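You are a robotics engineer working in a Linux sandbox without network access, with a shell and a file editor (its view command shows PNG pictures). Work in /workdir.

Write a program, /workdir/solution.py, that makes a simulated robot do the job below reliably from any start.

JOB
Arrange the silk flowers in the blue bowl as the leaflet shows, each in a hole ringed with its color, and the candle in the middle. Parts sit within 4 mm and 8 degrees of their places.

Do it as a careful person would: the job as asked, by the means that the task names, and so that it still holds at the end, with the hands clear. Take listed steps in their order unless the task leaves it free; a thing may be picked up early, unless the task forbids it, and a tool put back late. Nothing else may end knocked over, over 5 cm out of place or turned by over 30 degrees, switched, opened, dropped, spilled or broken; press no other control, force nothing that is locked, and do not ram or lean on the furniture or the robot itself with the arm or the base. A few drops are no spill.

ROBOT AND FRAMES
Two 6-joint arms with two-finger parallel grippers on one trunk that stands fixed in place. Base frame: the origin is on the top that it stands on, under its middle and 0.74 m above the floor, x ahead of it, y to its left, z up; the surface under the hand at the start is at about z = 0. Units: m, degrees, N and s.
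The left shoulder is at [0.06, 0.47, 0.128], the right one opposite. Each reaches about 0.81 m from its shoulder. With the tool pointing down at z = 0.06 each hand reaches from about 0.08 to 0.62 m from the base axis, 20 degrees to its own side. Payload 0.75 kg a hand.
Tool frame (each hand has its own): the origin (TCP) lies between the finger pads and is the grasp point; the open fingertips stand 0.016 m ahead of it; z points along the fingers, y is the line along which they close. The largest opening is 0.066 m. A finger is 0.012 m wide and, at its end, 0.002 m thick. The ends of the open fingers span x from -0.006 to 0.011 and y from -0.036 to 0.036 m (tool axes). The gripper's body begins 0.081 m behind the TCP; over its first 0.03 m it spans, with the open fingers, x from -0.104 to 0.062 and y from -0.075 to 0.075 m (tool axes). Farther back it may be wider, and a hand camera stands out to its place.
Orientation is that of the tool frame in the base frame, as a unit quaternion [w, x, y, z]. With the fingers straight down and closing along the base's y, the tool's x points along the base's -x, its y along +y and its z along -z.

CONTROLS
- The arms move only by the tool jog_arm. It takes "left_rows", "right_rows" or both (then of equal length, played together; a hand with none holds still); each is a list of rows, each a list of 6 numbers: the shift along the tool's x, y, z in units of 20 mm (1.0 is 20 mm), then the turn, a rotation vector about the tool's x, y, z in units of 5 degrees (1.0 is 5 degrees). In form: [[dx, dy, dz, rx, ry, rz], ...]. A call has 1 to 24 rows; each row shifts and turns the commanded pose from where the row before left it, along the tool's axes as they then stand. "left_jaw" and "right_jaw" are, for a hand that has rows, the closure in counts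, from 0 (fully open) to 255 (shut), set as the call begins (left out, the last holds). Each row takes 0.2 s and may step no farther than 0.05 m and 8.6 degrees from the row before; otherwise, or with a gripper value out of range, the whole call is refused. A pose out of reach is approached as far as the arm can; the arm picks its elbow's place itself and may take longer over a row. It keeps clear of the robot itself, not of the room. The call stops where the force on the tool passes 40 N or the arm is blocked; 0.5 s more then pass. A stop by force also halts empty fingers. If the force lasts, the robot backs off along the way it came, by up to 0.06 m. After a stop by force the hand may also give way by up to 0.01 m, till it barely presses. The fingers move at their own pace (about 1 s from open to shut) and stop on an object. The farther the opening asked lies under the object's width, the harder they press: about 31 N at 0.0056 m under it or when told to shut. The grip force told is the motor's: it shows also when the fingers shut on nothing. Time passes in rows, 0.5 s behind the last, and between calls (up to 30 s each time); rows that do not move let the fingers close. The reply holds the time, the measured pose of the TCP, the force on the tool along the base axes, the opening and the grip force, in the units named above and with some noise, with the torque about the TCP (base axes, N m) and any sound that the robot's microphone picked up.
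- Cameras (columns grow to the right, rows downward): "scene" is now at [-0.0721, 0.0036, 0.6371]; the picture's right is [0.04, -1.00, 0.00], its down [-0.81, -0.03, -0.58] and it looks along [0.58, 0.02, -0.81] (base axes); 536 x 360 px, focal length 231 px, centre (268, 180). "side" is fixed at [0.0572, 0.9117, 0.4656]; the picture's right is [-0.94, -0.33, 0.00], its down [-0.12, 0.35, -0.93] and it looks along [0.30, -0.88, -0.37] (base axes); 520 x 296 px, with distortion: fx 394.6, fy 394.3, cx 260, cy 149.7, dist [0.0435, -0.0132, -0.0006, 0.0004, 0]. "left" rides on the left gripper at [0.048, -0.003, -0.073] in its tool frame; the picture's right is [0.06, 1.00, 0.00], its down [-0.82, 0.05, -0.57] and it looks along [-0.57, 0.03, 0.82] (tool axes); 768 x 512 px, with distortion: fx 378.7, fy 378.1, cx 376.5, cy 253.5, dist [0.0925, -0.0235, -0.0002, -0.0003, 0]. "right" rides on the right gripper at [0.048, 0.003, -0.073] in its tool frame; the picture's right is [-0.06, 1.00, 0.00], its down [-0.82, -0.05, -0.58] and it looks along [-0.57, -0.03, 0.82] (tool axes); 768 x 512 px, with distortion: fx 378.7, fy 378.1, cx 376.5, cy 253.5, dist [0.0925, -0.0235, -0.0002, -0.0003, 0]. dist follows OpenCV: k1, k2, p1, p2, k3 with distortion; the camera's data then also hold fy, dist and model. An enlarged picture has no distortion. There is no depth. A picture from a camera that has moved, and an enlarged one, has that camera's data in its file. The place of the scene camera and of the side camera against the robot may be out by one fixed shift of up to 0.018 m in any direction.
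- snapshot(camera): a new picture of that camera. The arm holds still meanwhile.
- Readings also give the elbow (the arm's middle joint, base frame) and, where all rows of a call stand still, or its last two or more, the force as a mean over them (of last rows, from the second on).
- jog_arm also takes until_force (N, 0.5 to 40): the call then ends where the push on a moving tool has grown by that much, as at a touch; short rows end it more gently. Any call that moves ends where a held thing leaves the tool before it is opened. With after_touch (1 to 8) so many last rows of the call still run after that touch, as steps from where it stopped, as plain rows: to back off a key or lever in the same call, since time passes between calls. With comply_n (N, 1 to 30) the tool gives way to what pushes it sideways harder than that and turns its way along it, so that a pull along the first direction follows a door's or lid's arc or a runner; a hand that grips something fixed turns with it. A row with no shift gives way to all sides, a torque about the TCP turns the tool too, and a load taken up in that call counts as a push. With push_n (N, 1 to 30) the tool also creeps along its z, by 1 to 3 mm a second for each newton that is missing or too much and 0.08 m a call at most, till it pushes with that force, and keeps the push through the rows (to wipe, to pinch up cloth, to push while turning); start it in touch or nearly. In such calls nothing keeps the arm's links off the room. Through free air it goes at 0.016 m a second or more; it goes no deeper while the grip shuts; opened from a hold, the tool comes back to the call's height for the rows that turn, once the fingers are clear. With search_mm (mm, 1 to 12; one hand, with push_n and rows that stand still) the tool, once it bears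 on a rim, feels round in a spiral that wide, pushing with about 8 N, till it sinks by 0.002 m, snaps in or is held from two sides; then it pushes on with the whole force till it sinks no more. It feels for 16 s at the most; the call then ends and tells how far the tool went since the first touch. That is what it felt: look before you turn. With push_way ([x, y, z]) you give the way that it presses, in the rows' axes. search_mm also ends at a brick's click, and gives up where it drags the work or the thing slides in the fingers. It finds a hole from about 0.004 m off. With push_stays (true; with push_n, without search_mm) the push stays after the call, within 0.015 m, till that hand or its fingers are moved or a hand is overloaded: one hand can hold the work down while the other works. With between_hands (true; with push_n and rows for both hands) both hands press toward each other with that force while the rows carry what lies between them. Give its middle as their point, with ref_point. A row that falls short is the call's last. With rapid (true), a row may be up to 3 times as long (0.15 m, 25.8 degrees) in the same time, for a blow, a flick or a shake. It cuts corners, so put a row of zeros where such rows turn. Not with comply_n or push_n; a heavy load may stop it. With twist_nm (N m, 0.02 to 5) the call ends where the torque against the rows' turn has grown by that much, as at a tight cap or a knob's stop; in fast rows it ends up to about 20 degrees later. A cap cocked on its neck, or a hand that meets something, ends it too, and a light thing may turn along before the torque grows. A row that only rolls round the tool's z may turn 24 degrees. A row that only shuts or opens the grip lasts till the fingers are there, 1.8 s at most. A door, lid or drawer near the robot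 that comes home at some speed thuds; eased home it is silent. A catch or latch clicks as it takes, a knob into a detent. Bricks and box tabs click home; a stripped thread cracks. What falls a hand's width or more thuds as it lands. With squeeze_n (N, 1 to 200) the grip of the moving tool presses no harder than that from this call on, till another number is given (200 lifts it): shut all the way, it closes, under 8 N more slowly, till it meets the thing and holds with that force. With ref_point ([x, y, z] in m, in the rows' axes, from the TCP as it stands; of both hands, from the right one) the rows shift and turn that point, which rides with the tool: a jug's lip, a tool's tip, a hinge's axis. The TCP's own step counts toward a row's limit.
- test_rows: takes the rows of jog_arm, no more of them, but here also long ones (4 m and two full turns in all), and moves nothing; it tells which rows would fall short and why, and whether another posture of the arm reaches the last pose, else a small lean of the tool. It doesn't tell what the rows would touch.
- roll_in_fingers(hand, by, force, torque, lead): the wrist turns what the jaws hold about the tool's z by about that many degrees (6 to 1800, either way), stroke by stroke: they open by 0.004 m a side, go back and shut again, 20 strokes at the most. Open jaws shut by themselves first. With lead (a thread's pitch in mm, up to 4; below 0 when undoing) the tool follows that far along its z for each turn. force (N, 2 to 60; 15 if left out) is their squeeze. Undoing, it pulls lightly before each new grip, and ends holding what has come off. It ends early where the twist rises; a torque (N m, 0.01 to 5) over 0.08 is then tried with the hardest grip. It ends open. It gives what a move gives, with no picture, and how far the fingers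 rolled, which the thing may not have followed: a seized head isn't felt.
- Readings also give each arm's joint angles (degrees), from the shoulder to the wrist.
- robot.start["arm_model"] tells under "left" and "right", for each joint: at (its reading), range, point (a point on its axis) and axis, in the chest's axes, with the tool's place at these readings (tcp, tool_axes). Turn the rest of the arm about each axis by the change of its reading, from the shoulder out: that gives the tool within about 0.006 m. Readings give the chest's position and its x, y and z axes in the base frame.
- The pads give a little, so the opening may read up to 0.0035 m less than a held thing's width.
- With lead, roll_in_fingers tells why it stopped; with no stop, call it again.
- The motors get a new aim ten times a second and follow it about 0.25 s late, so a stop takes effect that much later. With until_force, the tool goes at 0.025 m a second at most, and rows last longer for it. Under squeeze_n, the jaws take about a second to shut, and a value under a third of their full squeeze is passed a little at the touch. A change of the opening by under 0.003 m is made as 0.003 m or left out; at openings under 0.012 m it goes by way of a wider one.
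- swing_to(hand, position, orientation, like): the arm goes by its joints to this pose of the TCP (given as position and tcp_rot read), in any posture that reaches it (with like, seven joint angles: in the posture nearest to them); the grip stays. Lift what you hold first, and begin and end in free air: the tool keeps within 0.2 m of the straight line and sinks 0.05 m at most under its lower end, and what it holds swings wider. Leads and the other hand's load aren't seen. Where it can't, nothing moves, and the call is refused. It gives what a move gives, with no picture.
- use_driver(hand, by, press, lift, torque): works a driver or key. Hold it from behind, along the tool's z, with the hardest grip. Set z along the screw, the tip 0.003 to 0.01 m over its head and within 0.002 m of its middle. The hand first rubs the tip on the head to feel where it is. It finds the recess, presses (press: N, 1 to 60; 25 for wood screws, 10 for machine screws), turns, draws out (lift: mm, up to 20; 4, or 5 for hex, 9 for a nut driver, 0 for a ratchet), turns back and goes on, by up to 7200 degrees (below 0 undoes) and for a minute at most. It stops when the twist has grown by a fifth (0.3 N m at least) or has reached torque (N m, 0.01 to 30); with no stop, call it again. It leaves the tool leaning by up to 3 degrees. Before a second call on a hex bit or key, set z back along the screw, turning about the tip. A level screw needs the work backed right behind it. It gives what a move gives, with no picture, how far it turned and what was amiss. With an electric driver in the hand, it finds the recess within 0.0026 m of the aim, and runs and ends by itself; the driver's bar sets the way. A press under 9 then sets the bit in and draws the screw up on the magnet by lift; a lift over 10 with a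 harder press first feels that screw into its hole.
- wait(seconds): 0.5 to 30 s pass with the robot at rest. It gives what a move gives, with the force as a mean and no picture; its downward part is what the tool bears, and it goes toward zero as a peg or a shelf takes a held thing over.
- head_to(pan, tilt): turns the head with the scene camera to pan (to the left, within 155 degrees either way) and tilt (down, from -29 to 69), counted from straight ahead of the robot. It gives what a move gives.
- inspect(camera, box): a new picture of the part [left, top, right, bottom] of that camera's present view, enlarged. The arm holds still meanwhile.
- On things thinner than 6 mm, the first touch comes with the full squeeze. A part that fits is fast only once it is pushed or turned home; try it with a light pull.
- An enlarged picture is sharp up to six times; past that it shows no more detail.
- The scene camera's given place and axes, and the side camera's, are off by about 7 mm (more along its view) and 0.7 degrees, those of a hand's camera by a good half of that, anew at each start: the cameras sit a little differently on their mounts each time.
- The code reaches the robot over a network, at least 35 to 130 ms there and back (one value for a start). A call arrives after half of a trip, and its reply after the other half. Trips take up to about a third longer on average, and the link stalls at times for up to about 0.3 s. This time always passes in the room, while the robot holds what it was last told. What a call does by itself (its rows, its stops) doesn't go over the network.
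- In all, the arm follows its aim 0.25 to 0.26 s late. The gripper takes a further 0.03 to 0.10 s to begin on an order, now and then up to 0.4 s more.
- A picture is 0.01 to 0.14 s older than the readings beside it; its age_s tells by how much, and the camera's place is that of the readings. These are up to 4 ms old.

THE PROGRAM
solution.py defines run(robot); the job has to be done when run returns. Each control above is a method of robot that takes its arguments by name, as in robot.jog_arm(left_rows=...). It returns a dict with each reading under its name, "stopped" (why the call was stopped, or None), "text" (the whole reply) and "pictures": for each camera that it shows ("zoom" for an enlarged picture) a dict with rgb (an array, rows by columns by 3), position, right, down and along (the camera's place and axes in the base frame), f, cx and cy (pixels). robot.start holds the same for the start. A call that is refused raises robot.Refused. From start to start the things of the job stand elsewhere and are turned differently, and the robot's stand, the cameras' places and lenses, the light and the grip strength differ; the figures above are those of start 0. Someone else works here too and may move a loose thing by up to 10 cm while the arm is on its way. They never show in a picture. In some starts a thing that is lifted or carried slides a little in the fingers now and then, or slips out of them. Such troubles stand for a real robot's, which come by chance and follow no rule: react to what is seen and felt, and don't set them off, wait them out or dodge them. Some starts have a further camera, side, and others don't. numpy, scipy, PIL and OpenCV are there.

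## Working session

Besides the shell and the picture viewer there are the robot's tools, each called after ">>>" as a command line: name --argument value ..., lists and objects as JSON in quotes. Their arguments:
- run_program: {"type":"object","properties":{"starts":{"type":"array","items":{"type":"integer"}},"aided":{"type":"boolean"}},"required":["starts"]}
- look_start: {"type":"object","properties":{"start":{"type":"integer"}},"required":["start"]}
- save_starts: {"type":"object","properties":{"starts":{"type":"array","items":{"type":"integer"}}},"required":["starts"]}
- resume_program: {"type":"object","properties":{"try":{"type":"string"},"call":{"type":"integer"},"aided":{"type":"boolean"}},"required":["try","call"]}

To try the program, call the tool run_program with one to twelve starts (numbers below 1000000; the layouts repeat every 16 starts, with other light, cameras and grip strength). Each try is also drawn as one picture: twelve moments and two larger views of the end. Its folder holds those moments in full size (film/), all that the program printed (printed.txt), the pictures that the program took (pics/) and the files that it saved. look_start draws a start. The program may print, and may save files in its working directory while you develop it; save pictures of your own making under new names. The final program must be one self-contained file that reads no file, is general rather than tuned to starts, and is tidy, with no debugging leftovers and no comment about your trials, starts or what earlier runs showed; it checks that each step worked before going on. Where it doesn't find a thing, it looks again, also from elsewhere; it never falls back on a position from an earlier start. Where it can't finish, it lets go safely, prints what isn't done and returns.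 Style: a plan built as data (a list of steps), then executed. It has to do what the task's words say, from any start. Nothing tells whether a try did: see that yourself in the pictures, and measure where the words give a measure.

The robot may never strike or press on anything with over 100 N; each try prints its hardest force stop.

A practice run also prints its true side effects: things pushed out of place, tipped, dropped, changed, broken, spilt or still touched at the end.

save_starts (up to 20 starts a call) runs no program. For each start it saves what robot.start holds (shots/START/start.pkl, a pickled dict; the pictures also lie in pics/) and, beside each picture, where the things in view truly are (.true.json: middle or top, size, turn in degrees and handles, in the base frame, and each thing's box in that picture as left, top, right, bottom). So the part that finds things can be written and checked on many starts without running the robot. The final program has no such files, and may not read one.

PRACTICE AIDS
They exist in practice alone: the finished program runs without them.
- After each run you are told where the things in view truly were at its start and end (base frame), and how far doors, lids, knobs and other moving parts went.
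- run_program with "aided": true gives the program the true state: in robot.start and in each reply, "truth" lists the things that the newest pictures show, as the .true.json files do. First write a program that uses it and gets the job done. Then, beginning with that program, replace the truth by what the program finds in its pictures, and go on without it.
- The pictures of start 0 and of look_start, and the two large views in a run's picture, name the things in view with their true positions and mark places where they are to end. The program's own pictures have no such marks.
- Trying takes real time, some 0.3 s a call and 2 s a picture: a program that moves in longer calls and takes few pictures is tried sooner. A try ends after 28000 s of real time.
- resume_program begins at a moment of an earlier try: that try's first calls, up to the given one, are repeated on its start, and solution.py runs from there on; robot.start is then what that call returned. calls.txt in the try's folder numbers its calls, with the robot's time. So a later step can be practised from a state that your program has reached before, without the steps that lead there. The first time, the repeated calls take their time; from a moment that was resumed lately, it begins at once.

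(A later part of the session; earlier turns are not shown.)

```bash
cd /workdir/dev; cat s2_sight.py s3_find.py
```

```text
# ---------------------------------------------------------------- cameras and their calibration

def given_frame(picture):
    return pose(np.array([picture["right"], picture["down"], picture["along"]]).T, picture["position"])


def tones(rgb):
    """Red over green, green over blue and brightness, all as logarithms."""
    red, green, blue = np.moveaxis(np.log(cv2.GaussianBlur(rgb.astype(np.float32), (0, 0), 0.7) + 6), -1, 0)
    return np.stack([red - green, green - blue, (red + green + blue) / 3], -1)


def table_tone(rgb):
    tone = tones(rgb)
    return np.median(tone[np.all((tone > (0.22, 0.2, 3.7)) & (tone < (0.65, 0.6, 5.2)), -1)], 0)


def ramp(values, none, full):
    return np.clip((values - none) / (full - none), 0, 1)


# Each colour is the least of its conditions on the tones, which are counted from those of the table's wood.
COLOURS = {
    "green": lambda a, b, light: (ramp(a, -0.22, -0.48), ramp(b - a, 0.2, 0.5)),
    "red": lambda a, b, light: (ramp(a - b, 0.45, 0.8),),
    "yellow": lambda a, b, light: (ramp(b, 0.28, 0.42), ramp(a, -0.42, -0.3), ramp(light, -0.9, -0.5)),
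    "white": lambda a, b, light: (ramp(abs(a + b + 0.68), 0.38, 0.18), ramp(abs(b - a), 0.2, 0.1), ramp(light, -0.9, -0.5)),
    "ivory": lambda a, b, light: (ramp(abs(a + 0.3), 0.18, 0.1), ramp(b, 0.15, 0.05), ramp(light, 0.0, 0.3)),
    "pine": lambda a, b, light: (ramp(b - a + light / 4, 0.07, 0.14), ramp(a, -0.28, -0.22), ramp(abs(b - 0.04), 0.2, 0.14)),
    "blue": lambda a, b, light: (ramp(a + b, -0.85, -1.05),),
}


class Camera:
    def __init__(self, robot, name, arm=None):
        self.robot, self.name, self.arm = robot, name, arm
        self.error = np.zeros(6)    # true mount against the given one
        picture = robot.start["pictures"][name]
        self.mount = inverse(arm.read_pose) @ given_frame(picture) if arm else None
        self.half_field = 0.44 * np.array(picture["rgb"].shape[1::-1]) / picture["f"]
        self.table_tone = table_tone(picture["rgb"])

    def locate(self, given, offset=None, error=None):
        """True frames of the camera for the frames that the robot gave."""
        if self.arm:
            q = self.arm.backward(given @ inverse(self.mount))
            given = self.arm.forward(q + (self.arm.offset if offset is None else offset)) @ self.mount
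        return given @ nudge(self.error if error is None else error)

    def snapshot(self, blockers):
        return View(self, self.robot.snapshot(camera=self.name)["pictures"][self.name], blockers)

    def enlarge(self, whole, points, blockers):
        """Enlarged picture of that part of the whole view in which the points lie."""
        pixels = whole.project(points)[0]
        half = whole.size / 2 * np.clip((np.ptp(pixels, axis=0) / whole.size).max(), 1 / 6, 1)
        middle = np.clip((pixels.max(0) + pixels.min(0)) / 2, half, whole.size - half)
        box = np.r_[middle - half, middle + half].round(1).tolist()
        return View(self, self.robot.inspect(camera=self.name, box=box)["pictures"]["zoom"], blockers)


class View:
    """A picture, the place that it was taken from and the solids that block parts of it."""

    def __init__(self, camera, picture, blockers):
        self.camera, self.rgb, self.given, self.blockers = camera, picture["rgb"], given_frame(picture), blockers
        self.size = np.array(self.rgb.shape[1::-1])
        self.focal = np.array([picture["f"], picture.get("fy", picture["f"])])
        self.centre = np.array([picture["cx"], picture["cy"]]) - 0.5
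        self.bend = picture.get("dist", (0.0, 0.0))[:2]
        self.frame = camera.locate(self.given)
        self.maps = {}

    @property
    def eye(self):
        return self.frame[:3, 3]

    def seen_from(self, frame):
        """Counts the camera's place in that frame from now on."""
        self.free_depth = self.free_depth
        self.frame = inverse(frame) @ self.frame
        return self

    def stretch(self, flat):
        square = flat[..., :1] ** 2 + flat[..., 1:] ** 2
        return 1 + square * (self.bend[0] + square * self.bend[1])

    def project(self, points):
        """Pixels and depths of the points."""
        local = (points - self.eye) @ self.frame[:3, :3]
        flat = np.clip(local[..., :2] / np.maximum(local[..., 2:], 1e-4), -1.5, 1.5)
        return flat * self.stretch(flat) * self.focal + self.centre, local[..., 2]

    def sample(self, image, points):
        """Values of the image at the points, zero outside it, and the depths of the points."""
        pixels, depths = self.project(points)
        rows = np.resize(pixels.astype(np.float32), (depths.size // 1024 + 1, 1024, 2))
        values = cv2.remap(image, rows, None, cv2.INTER_LINEAR).reshape((-1,) + image.shape[2:])
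        return values[:depths.size].reshape(depths.shape + image.shape[2:]), depths

    @cached_property
    def tones(self):
        return np.moveaxis(tones(self.rgb) - self.camera.table_tone, -1, 0)

    @cached_property
    def free_depth(self):
        """How deep the camera sees at each pixel."""
        columns, rows = np.meshgrid(*[np.arange(1.5, n, 4) for n in self.size])
        bent = (np.stack([columns, rows], -1) - self.centre) / self.focal
        flat = bent / self.stretch(bent / self.stretch(bent))
        rays = unit(np.dstack([flat, np.ones(rows.shape)]))
        depth = ranges(self.eye, rays @ self.frame[:3, :3].T, self.blockers) * rays[..., 2]
        return cv2.resize(depth.astype(np.float32), self.size, interpolation=cv2.INTER_NEAREST)

    def colour(self, name, points, spot=0.0):
        """How much of the colour each point shows, and whether it is in sight.

        With a spot size, how much more of the colour there is round the point than further off.
        """
        if (name, spot) not in self.maps:
            image = np.min(COLOURS[name](*self.tones), 0)
            if spot:
                blur = spot * self.focal[0] * 0.85 / self.eye[2]
                image = cv2.GaussianBlur(image, (0, 0), blur) - cv2.blur(image, (int(9 * blur) | 1,) * 2)
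            self.maps[name, spot] = np.dstack([image, self.free_depth])
        values, depths = self.sample(self.maps[name, spot], points)
        return values[..., 0], (depths > 0.02) & (depths < values[..., 1] + 0.004)


def plane(frame, half, step):
    """Square raster in the frame's x-y plane, rows along y."""
    line = np.arange(-round(half / step), round(half / step) + 1) * step
    x, y = np.meshgrid(line, line)
    return apply(frame, np.stack([x, y, 0 * x], -1))


RING_PLACES = np.array([hole.frame()[:3, 3] for hole in RINGED_HOLES])
RING_REDNESS = np.array([{MUM: -1, ROSE: 1, TULIP: 0}[hole.kind] for hole in RINGED_HOLES])


def ring_maps(view, frame, half, step):
    """How much each place on the frame's plane looks like the middle of a ring, and how red that ring is."""
    rgb = view.sample(view.rgb.astype(np.float32), plane(frame, half + 0.011, step))[0] + 15
    redness = np.log(rgb[..., 0] / rgb[..., 1])
    radius = norm(plane(pose(), 0.011, step))
    ring = (np.clip((radius - RING_INNER) / step + 0.5, 0, 1) * np.clip((RING_OUTER - radius) / step + 0.5, 0, 1)).astype(np.float32)
    mask = ((radius > 0.004) & (radius < 0.0108)).astype(np.float32)
    match = np.nan_to_num(cv2.matchTemplate(redness, ring, cv2.TM_CCOEFF_NORMED, mask=mask), posinf=0, neginf=0)
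    return np.where(np.abs(match) > 1, 0, match), cv2.matchTemplate(redness, ring / ring.sum(), cv2.TM_CCORR)


def match_rings(view, frog, reach, turn):
    """Score and places of the ring pattern that fits best within that reach and turn (degrees) of the frog."""
    step, spare = 0.001, 50
    match, redness = ring_maps(view, frog, reach + spare * step, step)
    match = cv2.dilate(match, np.ones((3, 3)))
    maps = {sign: match + 0.2 * sign * np.clip(redness, 0, 0.8) * (match > 0.4) for sign in (-1, 0, 1)}
    size, best = len(match) - 2 * spare, (-np.inf, None)
    for angle, scale in zip(*grid(np.radians(np.arange(-turn, turn + 1, 2)), (0.94, 0.97, 1.0, 1.03, 1.06))):
        places = RING_PLACES @ rot_z(angle).T * scale
        cells = np.round(places[:, :2] / step).astype(int) + spare
        total = sum(maps[sign][y:y + size, x:x + size] for (x, y), sign in zip(cells, RING_REDNESS))
        row, column = np.unravel_index(total.argmax(), total.shape)
        if total[row, column] > best[0]:
            best = total[row, column], apply(frog, places + (np.array([column, row, size // 2]) - size // 2) * step)
    return best


@dataclass(eq=False)
class Sighting:
    """The rings that a view shows: their numbers and the rays to them in the camera's frame."""
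    view: View
    rings: np.ndarray
    rays: np.ndarray

    def misses(self, camera_frame, frog):
        local = apply(inverse(camera_frame) @ frog, RING_PLACES[self.rings])
        return (local - self.rays * local[:, 2:])[:, :2].ravel()

    def miss(self, frog):
        return np.sqrt(np.mean(self.misses(self.view.frame, frog) ** 2))


def sight_rings(view, frog, reach, turn):
    step, rings, rays = 0.00025, [], []
    for number, place in enumerate(match_rings(view, frog, reach, turn)[1]):
        frame = pose(frog[:3, :3], place)
        match = ring_maps(view, frame, 0.003, step)[0]
        row, column = np.unravel_index(match.argmax(), match.shape)
        if match.max() > 0.6 and 0 < min(row, column) and max(row, column) < len(match) - 1:
            peak = [at + (a - c) / (2 * (a - 2 * b + c) - 1e-9) for at, (a, b, c) in
                    ((column, match[row, column - 1:column + 2]), (row, match[row - 1:row + 2, column]))]
            local = apply(inverse(view.frame) @ frame, [np.r_[np.array(peak) - len(match) // 2, 0] * step])[0]
            rings.append(number)
            rays.append(local / local[2])
    return Sighting(view, np.array(rings, int), np.reshape(rays, (-1, 3)))


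RING_NOISE = 0.0003
FLAT_SPREAD = np.array([0.05, 0.05, 0.0005, 0.002, 0.002, 0.5])    # how well a frog that stands on something is known


def fit_frog(sightings, frog, spread=FLAT_SPREAD):
    """Frame of the frog that fits the sightings, and the number of rings that agree with it."""
    def misses(x):
        return np.concatenate([s.misses(s.view.frame, frog @ nudge(x * spread)) for s in sightings]) / RING_NOISE

    x = least_squares(lambda x: np.r_[misses(x), x], np.zeros(6), loss="soft_l1").x
    return frog @ nudge(x * spread), int(np.sum(norm(misses(x).reshape(-1, 2)) < 4))


def levelled(frog, height):
    return pose(rot_z(np.arctan2(frog[1, 0], frog[0, 0])), [frog[0, 3], frog[1, 3], height])


@dataclass
class Stand:
    """The frog standing level at one place, and the sightings of it there."""
    height: float
    frog: np.ndarray
    sightings: list


def calibrate(cameras, stands):
    """Fits the joint offsets, the camera mounts and the frog's frames to all sightings."""
    hand_spread, head_spread = np.r_[np.full(6, 0.03), np.full(3, 0.003), np.full(3, 0.006)], np.full(12, 0.011)
    spread = np.concatenate([hand_spread if c.arm else head_spread for c in cameras] + [FLAT_SPREAD] * len(stands))
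    seen = [[(n, s) for n, stand in enumerate(stands) for s in stand.sightings if s.view.camera is c] for c in cameras]
    guesses = [levelled(stand.frog, stand.height) for stand in stands]

    def split(x):
        errors, moves = np.split(x * spread, [12 * len(cameras)])
        return errors.reshape(-1, 2, 6), [guess @ nudge(move) for guess, move in zip(guesses, moves.reshape(-1, 6))]

    def misses(x):
        errors, frogs = split(x)
        out = [x * RING_NOISE]
        for camera, error, pairs in zip(cameras, errors, seen):
            frames = camera.locate(np.reshape([s.view.given for _, s in pairs], (-1, 4, 4)), *error)
            out += [s.misses(frame, frogs[n]) for frame, (n, s) in zip(frames, pairs)]
        return np.concatenate(out) / RING_NOISE

    errors, frogs = split(least_squares(misses, np.zeros(len(spread))).x)
    for camera, (offset, error), pairs in zip(cameras, errors, seen):
        camera.error = error
        if camera.arm:
            camera.arm.offset = offset
        for _, sighting in pairs:
            sighting.view.frame = camera.locate(sighting.view.given)
    for stand, frog in zip(stands, frogs):
        stand.frog = frog
    miss, stand, worst = max(((s.miss(stand.frog), stand, s) for stand in stands for s in stand.sightings), key=lambda m: m[0])
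    if miss > 4 * RING_NOISE:
        stand.sightings.remove(worst)
        calibrate(cameras, stands)


# ---------------------------------------------------------------- finding things in the pictures

def contrast(view, colour, inside, outside, either=False):
    """Evidence for edges of a coloured thing, and the most that it could be in this view.

    Each edge has some points that should show the colour and some that should not (or either of which should not).
    """
    values, seen = view.colour(colour, np.stack(np.broadcast_arrays(*inside, *outside)))
    clear = 1 - (np.min if either else np.max)(values[len(inside):], 0)
    return np.sum(seen.all(0) * (values[:len(inside)].mean(0) - 0.35) * clear, -1), 0.65 * seen.all(0).sum(-1)


def climb(score, spread, rounds=12, count=140):
    """The small change, of about that spread, with the best score (cross-entropy search)."""
    best, scatter = np.zeros(len(spread)), np.diag(spread)
    for _ in range(rounds):
        trials = best + RNG.normal(size=(count, len(spread))) @ scatter.T
        trials[0] = best
        elite = trials[np.argsort(score(trials))[-count // 8:]]
        scatter = np.linalg.cholesky(0.7 * (elite - best).T @ (elite - best) / len(elite) + 0.2 * scatter @ scatter.T)
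        best = elite.mean(0)
    return best


@dataclass
class Outline:
    """Edge of a thing that stands on the table: points on it, and the ways out of the thing from there."""
    colour: str
    edge: np.ndarray
    outward: np.ndarray
    solid_below: bool = True

    def evidence(self, views, frames, margin):
        inside, outside = (apply(frames, self.edge + self.outward * m) for m in (-margin, margin))
        outside = [outside, outside * (1, 1, 0)] if self.solid_below else [outside]
        return np.sum([contrast(view, self.colour, [inside], outside, either=True) for view in views], 0)

    def refine(self, views, frame):
        """The frame that fits best near the given one, and how well it fits (0 to 1)."""
        def frames(x):
            return frame @ pose(rot_z(x[..., 2]), x * (1, 1, 0))

        frame = frames(climb(lambda x: sum(self.evidence(views, frames(x), m)[0] for m in (0.003, 0.007)), (0.006, 0.006, 0.05), 8))
        score, most = self.evidence(views, frame, 0.007)
        return frame, score / max(most, 0.4 * len(self.edge))

    def search(self, view, turns, taken=()):
        """The best fit on the whole table, away from the solids that are taken."""
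        x, y = grid(*[np.arange(low, high, 0.008) for low, high in zip(TABLE_LOW, TABLE_HIGH)])
        places = np.stack([x, y, 0 * x], -1)
        middles = places + UP * self.edge[:, 2].min()
        places = places[(view.colour(self.colour, middles + 0.005 * UP)[0] > 0.3) & (gaps(middles, taken) > 0.025)]
        if not len(places):
            return pose(), 0.0
        frames = pose(rot_z(np.radians(turns))[:, None], places).reshape(-1, 4, 4)
        scores = np.concatenate([self.evidence([view], part, 0.011)[0] for part in np.array_split(frames, len(turns))])
        return self.refine([view], frames[scores.argmax()])


def round_outline(colour, radius, height, solid_below):
    outward = direction(np.arange(24) * np.pi / 12)
    return Outline(colour, outward * radius + UP * height, outward, solid_below)


def holder_outline(length):
    sides = [((x * length, y * HOLDER_WIDTH / 2), (0, y)) for x in np.linspace(-0.45, 0.45, round(length / 0.02)) for y in (-1, 1)]
    ends = [((x * length / 2, y), (x, 0)) for y in np.linspace(-0.018, 0.018, 5) for x in (-1, 1)]
    return Outline("pine", *[np.c_[part, np.full(len(part), z)] for part, z in zip(zip(*sides + ends), (HOLDER_HEIGHT, 0))])


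def leaflet_outline():
    lower = [((0, y * LEAFLET_WIDTH, 0), (0, 0, -1)) for y in np.linspace(-0.47, 0.47, 20)]
    sides = [((0, y * LEAFLET_WIDTH / 2, z), (0, y, 0)) for z in np.linspace(0.01, 0.08, 5) for y in (-1, 1)]
    return Outline("white", *[np.array(part) @ rot_y(LEAFLET_LEAN).T for part in zip(*lower + sides)], False)


BOWL_OUTLINE = round_outline("blue", 0.063, BOWL_HEIGHT, False)
COLLAR_OUTLINE = round_outline("green", 0.078, BOWL_HEIGHT, False)
FROG_OUTLINE = round_outline("green", FROG_RADIUS, FROG_HEIGHT, True)
HOLDER_OUTLINES = {length: holder_outline(length) for length in HOLDER_LENGTHS}
LEAFLET_OUTLINE = leaflet_outline()
RECESS_RADIUS = 0.0563    # where the dark wall of the bowl's recess meets its light chamfer


def find_holders(view, taken):
    holders = []
    while True:
        fits = [(*outline.search(view, np.arange(0, 180, 7.5), taken + holders), length) for length, outline in HOLDER_OUTLINES.items()]
        frame, fit, length = max(fits, key=lambda f: f[1] * f[2] ** 0.3)
        if fit < 0.65:
            return holders
        holders.append(Box(frame @ shift(z=HOLDER_HEIGHT / 2), (length, HOLDER_WIDTH, HOLDER_HEIGHT)))


def fit_recess(views, bowl):
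    """Middle of the edge of the bowl's recess, and how clearly the edge shows (0 to 1)."""
    outward, middle = direction(np.arange(60) * np.pi / 30), np.r_[bowl, BOWL_HEIGHT]

    def score(x, margin):
        points = (middle + x)[..., None, None, :] + outward[:, None] * (RECESS_RADIUS + np.array([[-margin], [margin]]))
        lights = np.array([view.sample(view.tones[2], points)[0] for view in views])
        return np.clip((lights[..., 1] - lights[..., 0]) / 0.3, -0.5, 1).mean((0, -1))

    rough = np.stack(grid(*[np.arange(-0.014, 0.015, 0.002)] * 2, (-0.006, -0.003, 0, 0.003, 0.006)), -1)
    middle = middle + rough[score(rough, 0.0017).argmax()]
    middle = middle + climb(lambda x: score(x, 0.0007) + score(x, 0.0014), (0.001, 0.001, 0.002))
    return middle, score(np.zeros(3), 0.0014)


def stick_evidence(views, kind, tips, axes):
    """Evidence for parts of that kind at those places: [stem, lower end, head] by [found, most]."""
    stations = np.linspace(0.005, kind.bare, 20)[:, None]
    radius = np.interp(stations, (0, kind.length), (kind.stem_radius, min(kind.stem_radius, kind.head_radius)))
    margin = np.tile([[0.0014], [0.003]], (10, 1))
    ring_x, ring_y = direction(np.arange(16) * np.pi / 8).T[:2, :, None]
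    tips, axes, total = tips[..., None, :], axes[..., None, :], 0
    for view in views:
        sight = unit(tips + axes * kind.head / 2 - view.eye)
        across = unit(np.cross(axes, sight))
        along = np.cross(sight, across)
        sine = np.sum(axes * along, -1, keepdims=True)
        cosine = np.sqrt(np.maximum(1 - sine ** 2, 0))
        stem = [[tips + axes * stations + across * side * (radius + m) for side in (-1, 1)] for m in (-margin, margin)]
        end = tips + across * np.linspace(-0.4, 0.4, 6)[:, None] * kind.stem_radius - along * 0.8 * kind.stem_radius * cosine
        if kind is CANDLE:
            head = [[tips + axes * (kind.length + m) + across * ring_x[:6] * 0.001] for m in (-0.008, 0.004)]
        else:
            rim = across * ring_x * kind.head_radius + along * ring_y * np.hypot(kind.head_half * sine, kind.head_radius * cosine)
            head = [[tips + axes * kind.head + rim * scale] for scale in (0.7, 1.3)]
        total = total + np.array([contrast(view, kind.stem_colour, *stem),
                                  contrast(view, kind.stem_colour, [end + along * margin[:6]], [end - along * margin[:6]]),
                                  contrast(view, kind.head_colour, *head)])
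    return total


def resting_score(kind, tips, axes):
    """Favours a part that lies on the table over one that is propped up, and bars one that goes through it."""
    low_end, high_end = tips[..., 2] - kind.stem_radius, tips[..., 2] + axes[..., 2] * kind.head - kind.head_radius
    sunk = np.maximum(-0.006 - np.minimum(low_end, high_end), 0)
    return sum(2.5 / (1 + (end / 0.006) ** 2) for end in (low_end, high_end)) - 2000 * sunk


def refine_stick(views, stick, prior=resting_score, spread=0.004):
    """The part as it fits the views best, near where it is thought to be."""
    kind, frame = stick.kind, stick.frame()

    def place(x):
        tips = stick.tip + x[..., :3] @ frame[:3, :3].T
        return tips, unit(stick.head + x[..., [3, 4, 2]] @ frame[:3, :3].T - tips)

    def score(x):
        return stick_evidence(views, kind, *place(x))[:, 0].sum(0) + prior(kind, *place(x))

    best = climb(score, np.full(5, spread))
    found, most = stick_evidence(views, kind, *place(best)).T
    return Stick(kind, *place(best), score(best), found / np.maximum(most, (8, 2, 4)))


def views_of(views, points, share=0.3):
    return [view for view in views if view.colour("green", np.asarray(points))[1].mean() >= share]


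def head_spots(views, kind, solids, low, high):
    """Points at which the views agree on a spot of the head's colour, the clearest first."""
    levels = np.r_[kind.head_radius, np.arange(0.034, 0.06 if kind is CANDLE else 0.17, 0.012)]
    points = np.stack(np.meshgrid(*[np.arange(a, b, 0.007) for a, b in zip(low, high)], levels, indexing="ij"), -1)
    votes = 0.1 * (levels == levels[0]) - 2 * points[..., 2]
    for view in views:
        values, seen = view.colour(kind.head_colour, points, 0.4 * kind.head_radius)
        votes += seen * (values - 0.15)
    peaks = (votes == maximum_filter(votes, 5)) & (votes > 0.2)
    spots = points[peaks][np.argsort(-votes[peaks])]
    return spots[gaps(spots, solids) > 0.003]


def sticks_through(views, kind, spot):
    """The likeliest one or two places of a part whose head (of the candle: any piece) is at the spot."""
    bearing, rise, at = grid(np.radians(np.arange(0, 360, 4)), np.radians(np.r_[kind.lying_slope, np.arange(-86, 91, 8)]),
                             np.linspace(0.01, 0.18, 12) if kind is CANDLE else [kind.head])
    axes = direction(bearing, rise)
    tips = spot - axes * at[:, None]
    keep = (tips[:, 2] > -0.008) & (tips[:, 2] + axes[:, 2] * kind.head > -0.004)
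    tips, axes = tips[keep], axes[keep]
    points = tips[:, None] + axes[:, None] * np.linspace(0.004, kind.length if kind is CANDLE else kind.head - 0.03, 10)[:, None]
    scores = 0.3 * resting_score(kind, tips, axes).clip(0)
    for view in views:
        values, seen = view.colour(kind.stem_colour, points, 0.003)
        scores += np.sum(seen * (np.minimum(values, 0.4) - 0.12), -1)
    first = scores.argmax()
    second = np.where(angle_between(axes, axes[first]) > 25, scores, -np.inf).argmax()
    return [Stick(kind, tips[n], axes[n]) for n in (first, second) if n == first or scores[n] > 0.6 * scores[first]]


def standing_guess(views, kind, holders):
    """The likeliest place of a part that stands in one of the holders."""
    tips = np.vstack([apply(h.frame, np.stack(grid(np.arange(-h.half[0], h.half[0], 0.003), (-0.006, 0, 0.006), (0,)), -1))
                      for h in holders]) * (1, 1, 0) + 0.007 * UP
    return Stick(kind, tips[stick_evidence(views, kind, tips, UP + 0 * tips)[:, 0].sum(0).argmax()], UP)


def standing_score(kind, tips, axes):
    """Favours a part that stands upright in a holder."""
    return 5 - 0.05 * angle_between(axes, UP) ** 2 - ((tips[..., 2] - 0.007) / 0.003) ** 2


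def find_sticks(views, kind, table, count, low=TABLE_LOW, high=TABLE_HIGH, hint=None):
    """Up to so many loose parts of that kind between the corners low and high, the surest first."""
    solids, found = table.fixed_solids() + ROBOT_SOLIDS, []

    def consider(guesses, prior):
        near = views_of(views, guesses[0].at(np.linspace(0, kind.length, 10)), 0.1)
        if near:
            stick = max((refine_stick(near, guess, prior) for guess in guesses), key=lambda s: s.score)
            balls = stick.balls()
            support = np.minimum(balls[:, 2], gaps(balls[:, :3], solids)) - balls[:, 3]
            placed = any(norm(stick.head - other.head) < 0.02 for other in table.placed())
            if stick.plausible and support.min() < 0.012 and not placed:
                found.append(stick)

    if count and table.holders:
        consider([standing_guess(views, kind, table.holders)], standing_score)
    if count and not (found and kind is CANDLE):
        if hint:
            consider([hint], resting_score)
        tried = []
        for spot in head_spots(views, kind, solids, low, high)[:count + 5]:
            if all(norm(spot - other) > 0.02 for other in tried):
                before = len(found)
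                consider(sticks_through(views, kind, spot), resting_score)
                tried += [stick.head for stick in found[before:]]
    kept = []
    for stick in sorted(found, key=lambda s: -s.score):
        if all(norm(stick.head - other.head) > 0.025 and norm(stick.tip - other.tip) > 0.008 for other in kept):
            kept.append(stick)
    return kept[:count]
```

```bash
cd /workdir/dev; cat s4_cell.py s5_plan.py
```

```text
# ---------------------------------------------------------------- moving about and looking

HEAD_AIMS = ((0, 58), (14, 54), (-14, 54))    # pan and tilt: the usual aim of the head, then two others
ABOVE_FINGERS = np.radians(17)                # a hand camera looks at things this far above its picture's middle
SEATED_HEIGHT = BOWL_FLOOR + FROG_HEIGHT
LOOSE_SPREAD = np.array([0.02, 0.02, 0.02, 0.2, 0.2, 0.5])


def corners(middle, half):
    return np.asarray(middle) + np.stack(grid(*[(-1, 1)] * 3), -1) * half


def circle(middle, radius):
    return middle + direction(np.arange(8) * np.pi / 4) * radius


class Cell:
    """The robot at its table. One arm works at a time while the other is parked."""

    def __init__(self, robot):
        self.robot, self.table = robot, Table()
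        self.arms = [Arm(robot, "left"), Arm(robot, "right")]
        self.cameras = {arm: Camera(robot, arm.name, arm) for arm in self.arms}
        self.head = Camera(robot, "scene")
        self.overview = None
        self.stands = []

    def other(self, arm):
        return self.arms[arm is self.arms[0]]

    def surroundings(self, arm):
        return ROBOT_SOLIDS + [HEAD_SOLID] + self.other(arm).solids(PARKED, FULL_OPENING)

    def obstacles(self, arm):
        return self.table.solids() + self.surroundings(arm)

    def robot_blockers(self, camera):
        return ROBOT_SOLIDS + [solid for arm in self.arms for solid in (
            finger_solids(arm.tool, arm.opening) if arm is camera.arm else arm.solids(arm.q, arm.opening))]

    def follow_path(self, arm, goal):
        for margin in (0.035, 0.02, 0.01):
            path = find_path(arm, arm.q, goal, arm.hand(), self.obstacles(arm), margin)
            if path:
                log('   path', arm.name, margin, len(path))  #DEV
                return arm.move(path, FAST if margin > 0.03 else BRISK, rests=1)
        raise Setback(f"the {arm.name} arm has no free way")

    def park(self, *arms):
        for arm in arms:
            if effort(arm.q, PARKED) > 0.15:
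                self.follow_path(arm, PARKED)
                arm.lag = np.zeros(6)

    def travel(self, arm, goal):
        self.park(self.other(arm))
        self.follow_path(arm, goal)

    def viewpoints(self, arm, aims, points, distances, rises, count=4000):
        """Postures in which the arm's camera faces one of the aims; the camera's places; which points it sees."""
        camera = self.cameras[arm]
        back = direction(RNG.uniform(0, 2 * np.pi, count), np.radians(RNG.uniform(*rises, count)))
        eyes = RNG.choice(aims, count) + back * RNG.uniform(*distances, (count, 1))
        frames = frame_along(eyes, -back, (1, 0, 0)) @ pose(rot_z(RNG.uniform(0, 2 * np.pi, count)) @ rot_x(-ABOVE_FINGERS))
        q = arm.backward(frames @ inverse(camera.mount))
        keep = np.flatnonzero(joint_room(q) > 4)[:300]
        keep = keep[arm.clearance(q[keep], arm.hand(), self.obstacles(arm)) > 0.045]
        q, eyes, local = q[keep], eyes[keep, None], apply(inverse(frames[keep]), points)
        seen = np.all(np.abs(local[..., :2]) < local[..., 2:] * camera.half_field, -1)
        seen &= ranges(np.zeros(3), unit(local), finger_solids(inverse(camera.mount), arm.opening)) == FAR
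        seen &= ranges(eyes, unit(points - eyes), self.table.built_solids() + ROBOT_SOLIDS) > norm(local) - 0.012
        return q, eyes, seen

    def hand_view(self, arm, q=None):
        if q is not None:
            self.travel(arm, q)
        camera = self.cameras[arm]
        return camera.snapshot(self.robot_blockers(camera) + self.table.built_solids())

    def head_view(self, points, blockers=None):
        self.overview.frame = self.head.locate(self.overview.given)
        blockers = self.table.built_solids() if blockers is None else blockers
        return self.head.enlarge(self.overview, np.asarray(points), self.robot_blockers(self.head) + blockers)

    def two_views(self, arm, points, distances, rises):
        """Two views of the points from well apart, by the arm's camera."""
        middle = np.mean(points, 0)
        for further in (0.0, 0.1, 0.2):
            q, eyes, seen = self.viewpoints(arm, [middle], points, np.add(distances, (0, further)), rises)
            if len(q) > 15:
                break
        if len(q) < 2:
            raise Setback(f"the {arm.name} arm has no place to look from")
        apart = angle_between(eyes - middle, eyes[:, 0] - middle)
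        worth = 4 * seen.mean(-1) - 4 * norm(eyes[:, 0] - middle)
        worth = worth[:, None] + worth + 2 * ramp(apart, 0, 45) - 0.3 * (effort(q, arm.q)[:, None] + effort(q[:, None], q))
        return [self.hand_view(arm, q[n]) for n in np.unravel_index(worth.argmax(), worth.shape)]

    # ------------------------------------------------------------ the bowl, the leaflet, the holders and the frog

    def look_over(self):
        """Finds the bowl with the frog in it or the two apart, then the leaflet and the holders."""
        self.park(*self.arms)
        table = self.table
        for pan, tilt in HEAD_AIMS:
            self.robot.head_to(pan=pan, tilt=tilt)
            self.overview = self.head.snapshot(self.robot_blockers(self.head))
            bowl, fit = BOWL_OUTLINE.search(self.overview, [0], ROBOT_SOLIDS)
            log('  bowl', bowl[:2, 3], fit)  #DEV
            frog = self.find_frog(FROG_OUTLINE, FROG_HEIGHT, [upright(bowl[:3, 3], 0, 0.1, BOWL_RADIUS)]) if fit > 0.5 else (
                self.find_frog(COLLAR_OUTLINE, SEATED_HEIGHT, []))
            if frog is not None:
                break
        else:
            raise Setback("the bowl and the frog are not both to be seen")
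        table.frog, table.bowl = frog, (bowl if fit > 0.5 else frog)[:2, 3]
        taken = ROBOT_SOLIDS + table.bowl_solids() + frog_solids(frog)
        leaflet, fit = LEAFLET_OUTLINE.search(self.overview, np.arange(-40, 41, 4), taken)
        table.leaflet = leaflet if fit > 0.5 else table.leaflet
        table.holders = find_holders(self.overview, taken + table.leaflet_solids())
        log('  leaflet', leaflet[:2, 3], fit, 'holders', [h.middle[:2] for h in table.holders])  #DEV

    def sight_frog(self, guess, reach, turn):
        return sight_rings(self.head_view(corners(guess[:3, 3], (0.05 + reach, 0.05 + reach, 0.01))), guess, reach, turn)

    def find_frog(self, outline, height, taken):
        """The frog's frame, if its rings show at that height over one of the places where the outline fits best."""
        turned = pose() if self.table.frog is None else levelled(self.table.frog, 0)
        for _ in range(3):
            place = outline.search(self.overview, [0], ROBOT_SOLIDS + taken)[0][:3, 3]
            guess = pose(turned[:3, :3], place + UP * height)
            frog, agreeing = fit_frog([self.sight_frog(guess, 0.03, 60)], guess)
            log('  frog', place, frog[:3, 3], agreeing)  #DEV
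            if agreeing >= (4 if self.table.filled else 6):
                return frog
            taken = taken + [upright(place, 0, 0.1, 0.01)]
        return None

    def frog_stays(self):
        """Whether the frog is still where it is thought to be."""
        sighting = self.sight_frog(self.table.frog, 0.006, 4)
        misses = norm(sighting.misses(sighting.view.frame, self.table.frog).reshape(-1, 2))
        log('  frog stays', (misses * 1000).round(1))  #DEV
        return np.sum(misses < 0.0015) >= max(2, len(misses) / 2)

    def calibrate_on_frog(self, looks):
        """Looks at the frog from postures that differ much, and calibrates arms and cameras on all such looks."""
        table = self.table
        stand = Stand(SEATED_HEIGHT if table.frog[2, 3] > BOWL_FLOOR else FROG_HEIGHT, table.frog, [])

        def add(sighting):
            if len(sighting.rings) >= 4:
                stand.sightings.append(sighting)
                calibrate([*self.cameras.values(), self.head], self.stands + [stand])
                table.frog = stand.frog
                table.bowl = stand.frog[:2, 3] if stand.height == SEATED_HEIGHT else table.bowl

        add(self.sight_frog(table.frog, 0.02, 10))
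        for arm in self.arms:
            q, eyes, seen = self.viewpoints(arm, [table.frog[:3, 3]], apply(table.frog, RING_PLACES * 1.2), (0.17, 0.42), (40, 88), 8000)
            q, chosen = q[seen.mean(-1) >= 0.85 * seen.mean(-1).max(initial=0.5)], [arm.q]
            while len(chosen) <= min(looks, len(q)):
                chosen.append(q[np.min([norm(q - c) for c in chosen[1:]] or [-effort(q, arm.q)], 0).argmax()])
            chosen = chosen[1:]
            while chosen:
                nearest = chosen.pop(int(np.argmin(effort(np.array(chosen), arm.q))))
                add(sight_rings(self.hand_view(arm, nearest), table.frog, 0.04, 10))
        self.park(*self.arms)
        log('  calibrated', [(s.view.camera.name[0], len(s.rings), round(s.miss(stand.frog) * 1000, 2)) for s in stand.sightings], table.frog[:3, 3], np.degrees([a.offset for a in self.arms]).round(1).tolist())  #DEV
        if len(stand.sightings) <= looks or not self.frog_stays():
            raise Setback("the frog did not stay in sight at one place")
        self.stands.append(stand)

    # ------------------------------------------------------------ the flowers and the candle

    def survey(self, looks, rises=(60, 90)):
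        """Finds all loose parts anew, with the head's camera and so many looks of each hand."""
        self.park(*self.arms)
        table = self.table
        xs, ys = (np.linspace(low, high, count) for low, high, count in zip(TABLE_LOW, TABLE_HIGH, (3, 4)))
        views = [self.head_view(np.stack(grid(xs[i:i + 2], ys[j:j + 2], (0, 0.06)), -1)) for i in range(2) for j in range(3)]
        points = np.stack(grid(np.arange(0.05, 0.72, 0.045), np.arange(-0.6, 0.64, 0.045), [0.02]), -1)
        points = points[gaps(points, table.fixed_solids() + ROBOT_SOLIDS) > 0.01]
        times = np.zeros(len(points))
        for arm in self.arms:
            own = (points[:, 1] - 0.02) * arm.sign < 0
            for _ in range(looks):
                q, eyes, seen = self.viewpoints(arm, points[own], points, (0.32, 0.45), rises)
                worth = np.sum(seen * 0.25 ** times * (0.3 + own) * np.minimum(0.42 / norm(points - eyes), 1) ** 3, -1)
                best = np.argmax(worth / (1 + 0.1 * effort(q, arm.q)))
                views.append(self.hand_view(arm, q[best]))
                times += seen[best] * (norm(points - eyes[best]) < 0.6)
        table.loose = [stick for kind in KINDS for stick in find_sticks(views, kind, table, len(table.empty(kind)))]
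        log_sticks(self, 'survey', table.loose)  #DEV

    def look_closely(self, arm, stick):
        """The part as the arm's camera finds it from near by, where it was last seen or beside that."""
        kind, table = stick.kind, self.table
        views = self.two_views(arm, stick.at(np.linspace(0, kind.length, 8)) + 0.012 * UP, (0.18, 0.26), (40, 90))
        found = find_sticks(views, kind, table, 3, stick.head[:2] - 0.13, stick.head[:2] + 0.13, stick)
        log_sticks(self, 'close', found)  #DEV
        table.loose.remove(stick)
        if not found:
            raise Setback(f"the {kind.name} is not where it was seen")
        stick = min(found, key=lambda s: norm(s.head - stick.head))
        table.loose = [s for s in table.loose if s.kind is not kind or norm(s.head - stick.head) > 0.025] + [stick]
        return stick

    def showing_postures(self, arm, held, then):
        """Two postures in which the head's camera sees the held part's stem against the bare table, from two sides."""
        count, eye, frog = 6000, self.overview.eye, self.table.frog[:3, 3]
        tips = frog + direction(RNG.uniform(0, 2 * np.pi, count)) * RNG.uniform(0.06, 0.26, (count, 1))
        tips[:, 2] = RNG.uniform(0.09, 0.2, count)
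        axes = direction(RNG.uniform(0, 2 * np.pi, count), np.radians(RNG.uniform(40, 90, count)))
        tools = frame_along(tips, axes, (1, 0, 0)) @ pose(rot_z(RNG.uniform(0, 2 * np.pi, count))) @ inverse(held.frame())
        stems = apply(tools, held.at(np.linspace(-0.005, held.kind.bare, 5)))
        behind = eye + (stems - eye) * (eye[2] - np.array([0.01, 0.04, 0.07]))[:, None, None, None] / (eye - stems)[..., 2:]
        clutter = np.mean(gaps(behind, self.table.solids()).min(0) < 0.02, -1) + np.any(behind[0, ..., :2] > TABLE_HIGH, (1, 2))
        q = arm.backward(tools)
        keep = np.flatnonzero(joint_room(q) > 4)
        keep = keep[np.argsort(clutter[keep])[:400]]
        middles, radii = arm.balls(q[keep], hand_balls(arm.opening))
        in_the_way = segment_distance(middles[:, None], eye, stems[keep][:, :, None]) < radii + 0.008
        keep = keep[~in_the_way[:, :4].any((1, 2)) & (arm.clearance(q[keep], arm.hand(), self.obstacles(arm)) > 0.04)]
        if len(keep) < 2:
            raise Setback(f"the {held.kind.name} can't be shown to the camera")
        q, sight = q[keep], unit(tips[keep] - eye)
        across = (np.cross(axes[keep], sight)[:, None] @ tools[keep, :3, :3])[:, 0]
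        worth = -4 * clutter[keep] - 3 * norm(tips[keep] - frog)
        worth = (worth[:, None] + worth + 4 * norm(np.cross(across[:, None], across))
                 - 0.3 * (effort(q, arm.q)[:, None] + effort(q[:, None], q) + 2 * effort(q, then)))
        return [q[n] for n in np.unravel_index(worth.argmax(), worth.shape)]

    def measure_held(self, arm, hold, held, then):
        """The held part in the tool's frame, as the head's camera finds it. It may have swung in the fingers."""
        kind, views = held.kind, []
        for q in self.showing_postures(arm, held, then):
            self.travel(arm, q)
            view = self.head_view(corners(apply(arm.tool, [held.at(kind.length / 2)])[0], 0.35 * kind.length))
            views.append(view.seen_from(arm.tool))

        def in_fingers(_, tips, axes):
            return -np.sum(((tips + axes * hold.at - hold.point) / (0.006, 0.0015, 0.006)) ** 2, -1)

        swing, tilt, x, z = grid(np.radians(np.arange(-60, 61, 1.5)), np.radians(np.arange(-9, 10, 1.5)), *[(-0.005, 0, 0.005)] * 2)
        axes = rot_y(swing) @ (held.axis + np.outer(tilt, (0, 1, 0)))[..., None]
        axes = unit(axes[..., 0])
        tips = hold.point + np.stack([x, 0 * x, z], -1) - axes * hold.at
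        best = np.argmax(stick_evidence(views, kind, tips, axes)[:, 0].sum(0) + in_fingers(kind, tips, axes))
        found = refine_stick(views, Stick(kind, tips[best], axes[best]), in_fingers, 0.003)
        log('  in hand', 'turned', angle_between(found.axis, held.axis).round(1), 'grip', ((found.at(hold.at) - hold.point) * 1000).round(1), 'fit', found.fit, 'axis', found.axis)  #DEV
        log_sticks(self, 'held', [found.moved(arm.tool)])  #DEV
        if found.fit[0] < 0.25:
            raise Setback(f"the {kind.name} is not to be seen in the hand")
        return found


# ---------------------------------------------------------------- choosing how to take and to put a part

ROLLS = pose(rot_z(np.radians(np.arange(0, 360, 10))))
BACK_OFF = np.array([0.0, 0.025, 0.05])    # along the tool, from a part that the open fingers are round
OVER_MOUTH = 0.035                         # a part starts on its way into a hole this far over it
GOOD_ENOUGH = 5.0                          # least score of a pick and a put together, of 8 at best
OVERTRAVEL = 0.006                         # how far the soft arm is sent past the point where a part is home


@dataclass(frozen=True)
class Hold:
    """A way to hold a part."""
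    kind: Kind
    at: float        # where along the part
    lean: float      # angle between the tool and the part's axis; above zero the stem points to the camera's side
    ahead: float     # how much nearer to the fingertips than usual
    radius: float
    width: float     # opening that should be read
    cost: float

    @property
    def point(self):
        return PAD + self.ahead * UP

    def held(self):
        """The part in the tool's frame."""
        axis = rot_y(np.radians(self.lean)) @ -UP
        return Stick(self.kind, self.point - axis * self.at, axis)


def head_holds(kind):
    """Holds with which a part can be put into its hole."""
    return [Hold(kind, kind.head, lean, ahead, kind.head_radius, kind.grip_width, abs(abs(lean) - 45) / 100 + 0.2 * (lean < 0) + 80 * ahead)
            for ahead in (0.0, 0.005) for lean in (45, 60, 75, 90, 30, 20, -30, -45, -60, -75, -90)]


def other_holds(kind):
    """Holds that only serve to move a part."""
    neck = kind.head - kind.head_half
    return [Hold(kind, kind.head, -120, 0.002, kind.head_radius, kind.grip_width, 0.7)] + [
        Hold(kind, at, lean, 0.007, kind.stem_radius + 0.003, 1.4 * kind.stem_radius, 0.6 + abs(abs(lean) - 90) / 100 + 5 * (neck - at))
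        for at in np.arange(neck - 0.015, 0.015, -0.018) for lean in (90, -90, 65, -65, 115, -115) if abs(lean) == 90 or at < neck - 0.03]


def tools_at(frames, held):
    """Tool poses that bring the held part into those frames, with the hand on the side of their x axis."""
    return frames @ inverse(frame_along(held.tip, held.axis, -UP))


def shifted(tools, shifts):
    return pose(position=shifts) @ tools[..., None, :, :]


def backed(tools, distances):
    return tools[..., None, :, :] @ shift(z=-np.asarray(distances))


def rate(arm, strokes, radius, hard, soft=()):
    """How roomy each stroke is for a hand that is just open round that radius. Soft solids may be brushed."""
    q = arm.backward(strokes)
    room, scores = stroke_room(q), np.full(len(q), -np.inf)
    keep = np.flatnonzero((room > 2) & (strokes[:, 0, 2, 2] < 0.1))
    if len(keep):
        hand = hand_balls(2 * radius + 0.003)
        hard_gap, soft_gap = (arm.clearance(q[keep], hand, solids, 4).min(-1) for solids in (hard, soft))
        score = 1.5 * ramp(hard_gap, 0, 0.015) + 1.5 * ramp(soft_gap, -0.01, 0.012) + ramp(room[keep], 0, 14)
        scores[keep] = np.where((hard_gap > 0.0015) & (soft_gap > -0.008), score, -np.inf)
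    return scores


def best_opening(tool, radius, solids):
    """The opening that leaves the fingers as much room inside as outside."""
    def room(opening):
        balls = hand_balls(opening)
        return min(opening / 2 - radius, np.min(gaps(apply(tool, balls[:, :3]), solids) - balls[:, 3]))

    return min(FULL_OPENING, max(2 * radius + np.arange(0.004, 0.021, 0.002), key=room))


def way_out(stick, solids):
    """Shifts that take the part up, after a slide from under whatever is over it."""
    slides = [np.zeros(3)]
    if stick.axis[2] < 0.8:
        slides += [direction(bearing) * far + 0.002 * UP for bearing, far in zip(*grid(np.arange(16) * np.pi / 8, (0.025, 0.05, 0.09)))]
    balls = stick.balls()

    def trouble(slide):
        shifts = np.vstack([np.linspace(0, slide, 9)[1:], slide + np.outer(np.arange(1, 9) * 0.008, UP)])
        overlap = np.maximum(balls[:, 3] - gaps(balls[:, :3] + shifts[:, None], solids), 0)
        return np.sum(overlap.max(-1) * norm(np.diff(shifts, axis=0, prepend=0))) + 0.0015 * norm(slide)

    slide = min(slides, key=trouble)
    return np.array([slide, slide + 0.04 * UP, slide + 0.08 * UP])


@dataclass
class Stroke:
    """The best of several strokes: its score and the tool's pose at the part."""
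    score: float
    tool: np.ndarray


def best_stroke(scores, tools):
    return Stroke(scores.max(), tools[scores.argmax()])


@dataclass
class Errand:
    """Which arm takes which part, and how. Without a hole, the part is only moved to where it can be taken better."""
    stick: Stick
    arm: Arm
    hold: Hold
    tool: np.ndarray
    hole: Hole = None


class Planner(Cell):
    def hard_solids(self, arm):
        return self.table.built_solids() + self.surroundings(arm)

    def plan_pick(self, arm, hold, stick, out):
        tools = tools_at(stick.frame() @ ROLLS, hold.held())
        strokes = np.concatenate([backed(tools, BACK_OFF[::-1]), shifted(tools, out)], 1)
        sunk = max(0, stick.kind.head_radius + 0.001 - stick.head[2])    # it can't be: the table is that much lower there
        scores = rate(arm, shift(z=sunk) @ strokes, hold.radius, self.hard_solids(arm), self.table.loose_solids(without=stick))
        return best_stroke(scores - np.abs(tools[:, 2, 1]), tools)

    def plan_put(self, arm, held, radius, hole, table=None):
        """The tool's pose is the one with the part's lower end at the hole's mouth."""
        table = table or self.table
        mouth = table.frog @ hole.frame()
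        tools, axis = tools_at(mouth @ ROLLS, held), mouth[:3, 2]
        going_in = shifted(tools, np.outer([OVER_MOUTH, 0, -hole.depth - 0.003], axis))
        strokes = np.concatenate([going_in, backed(going_in[:, -1], BACK_OFF[1:])], 1)
        return best_stroke(rate(arm, strokes, radius, table.solids() + self.surroundings(arm)), tools)

    def plan_errand(self, sticks, whim, like=None):
        """The best next errand for those parts; they are shared out among the holes so that few need be moved first."""
        kind, table = sticks[0].kind, self.table
        outs = [way_out(stick, table.built_solids() + table.loose_solids(without=stick)) for stick in sticks]

        def plan_picks(holds):
            ways = [(arm, hold) for arm in self.arms for hold in holds]
            picks = [[self.plan_pick(arm, hold, stick, out) for arm, hold in ways] for stick, out in zip(sticks, outs)]
            scores = np.array([[pick.score - 10 * norm(out[0]) for pick in row] for row, out in zip(picks, outs)])
            scores += [0.5 * (arm is (like and like.arm)) - hold.cost for arm, hold in ways] + RNG.normal(0, whim, scores.shape)
            return ways, picks, scores

        ways, picks, taking = plan_picks(head_holds(kind))
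        holes = table.empty(kind)
        putting = np.array([[self.plan_put(arm, hold.held(), hold.radius, hole).score + 0.5 * (hole is (like and like.hole))
                             for arm, hold in ways] for hole in holes])
        both = taking[:, None] + putting
        best = both.max(-1)
        log('  plan', kind.name, 'take', taking.max(-1).round(1), 'put', putting.max(-1).round(1), 'both', best.round(1).tolist())  #DEV
        s, h = max(zip(*linear_sum_assignment(np.maximum(best, 0), maximize=True)), key=lambda pair: best[pair])
        if best[s, h] > GOOD_ENOUGH:
            w = both[s, h].argmax()
            return Errand(sticks[s], *ways[w], picks[s][w].tool, holes[h])
        ways, picks, taking = plan_picks(head_holds(kind) + other_holds(kind))
        s, w = np.unravel_index(taking.argmax(), taking.shape)
        if np.isinf(taking[s, w]):
            raise Setback(f"no hand can get at a {kind.name}")
        return Errand(sticks[s], *ways[w], picks[s][w].tool)

    def plan_lay_down(self, arm, held, radius):
        """Tool pose that lays the held part on a free place, best on one from which it can go straight into a hole."""
        kind, count = held.kind, 1500
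        axes = direction(RNG.uniform(0, 2 * np.pi, count), np.radians(kind.lying_slope))
        tips = RNG.uniform((0.08, -0.42, 0), (0.5, 0.45, 0), (count, 3)) - axes * (1, 1, 0) * kind.head + UP * (kind.stem_radius + 0.002)
        points = tips[:, None] + axes[:, None] * np.linspace(0, kind.length, 8)[:, None]
        free = gaps(points, self.obstacles(arm)).min(-1) - kind.head_radius
        keep = np.flatnonzero((free > 0.015) & np.all((points[..., :2] > TABLE_LOW + 0.06) & (points[..., :2] < TABLE_HIGH - 0.06), (1, 2)))[:400]
        frames = frame_along(tips[keep], axes[keep])

        def rate_there(arm, held, radius):
            tools = tools_at(frames, held)
            strokes = np.concatenate([shifted(tools, [0.08 * UP]), backed(tools, BACK_OFF)], 1)
            return rate(arm, strokes, radius, self.obstacles(arm))

        ways = [(max(self.plan_put(a, hold.held(), hold.radius, hole).score for hole in self.table.empty(kind)) - hold.cost, a, hold)
                for a in self.arms for hold in head_holds(kind)[:11]]
        onward = np.max([rate_there(a, hold.held(), hold.radius) + score for score, a, hold in sorted(ways, key=lambda w: -w[0])[:10]], 0)
        scores = rate_there(arm, held, radius) + np.maximum(onward, 0) + ramp(free[keep], 0, 0.05)
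        if not np.isfinite(scores).any():
            raise Setback(f"there is no place to lay the {kind.name} down")
        return best_stroke(scores, tools_at(frames, held)).tool

    def access(self, turn):
        """How well the arms would get at all holes of the frog if it sat in the bowl with that turn."""
        scores = []
        for hole in RINGED_HOLES:
            earlier = [other for other in RINGED_HOLES if KINDS.index(other.kind) < KINDS.index(hole.kind)]
            table = replace(self.table, frog=pose(rot_z(turn), np.r_[self.table.bowl, SEATED_HEIGHT]), loose=[], filled=earlier)
            scores.append([max(0, *(self.plan_put(arm, hold.held(), hold.radius, hole, table).score for hold in head_holds(hole.kind)[:3]))
                           for arm in self.arms])
        return 2 * np.max(scores, 1).min() + np.mean(scores)

    def plan_frog(self):
        """The arm that carries the frog, its tool's pose in the frog's frame and the frog's turn in the bowl."""
        turns = np.radians(np.arange(0, 360, 15))
        access = np.tile([self.access(turn) for turn in turns[:8]], 3)
        leans = np.radians([0, 15, -15, 30, -30])
        grasps = (shift(z=0.017) @ ROLLS[:, None] @ pose(rot_y(np.pi + leans)) @ pose(position=-PAD)).reshape(-1, 4, 4)
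        seats = pose(rot_z(turns), np.r_[self.table.bowl, SEATED_HEIGHT])
        without_frog, options = replace(self.table, frog=None), []
        for arm in self.arms:
            def rate_at(frog):
                strokes = np.concatenate([shifted(frog @ grasps, [0.09 * UP]), backed(frog @ grasps, BACK_OFF)], 1)
                return rate(arm, strokes, CUP_RADIUS + 0.004, without_frog.fixed_solids() + self.surroundings(arm), without_frog.loose_solids())

            scores = rate_at(self.table.frog) + [rate_at(seat) for seat in seats] + access[:, None] - 2 * np.tile(np.abs(leans), len(ROLLS))
            t, g = np.unravel_index(scores.argmax(), scores.shape)
            options.append((scores[t, g], arm, grasps[g], turns[t]))
        score, *choice = max(options, key=lambda option: option[0])
        log('  frog plan', access[:8].round(1), score, choice[0].name, choice[1][:3, 2], np.degrees(choice[2]))  #DEV
        if np.isinf(score):
            raise Setback("no arm can carry the frog to the bowl")
        return choice
```

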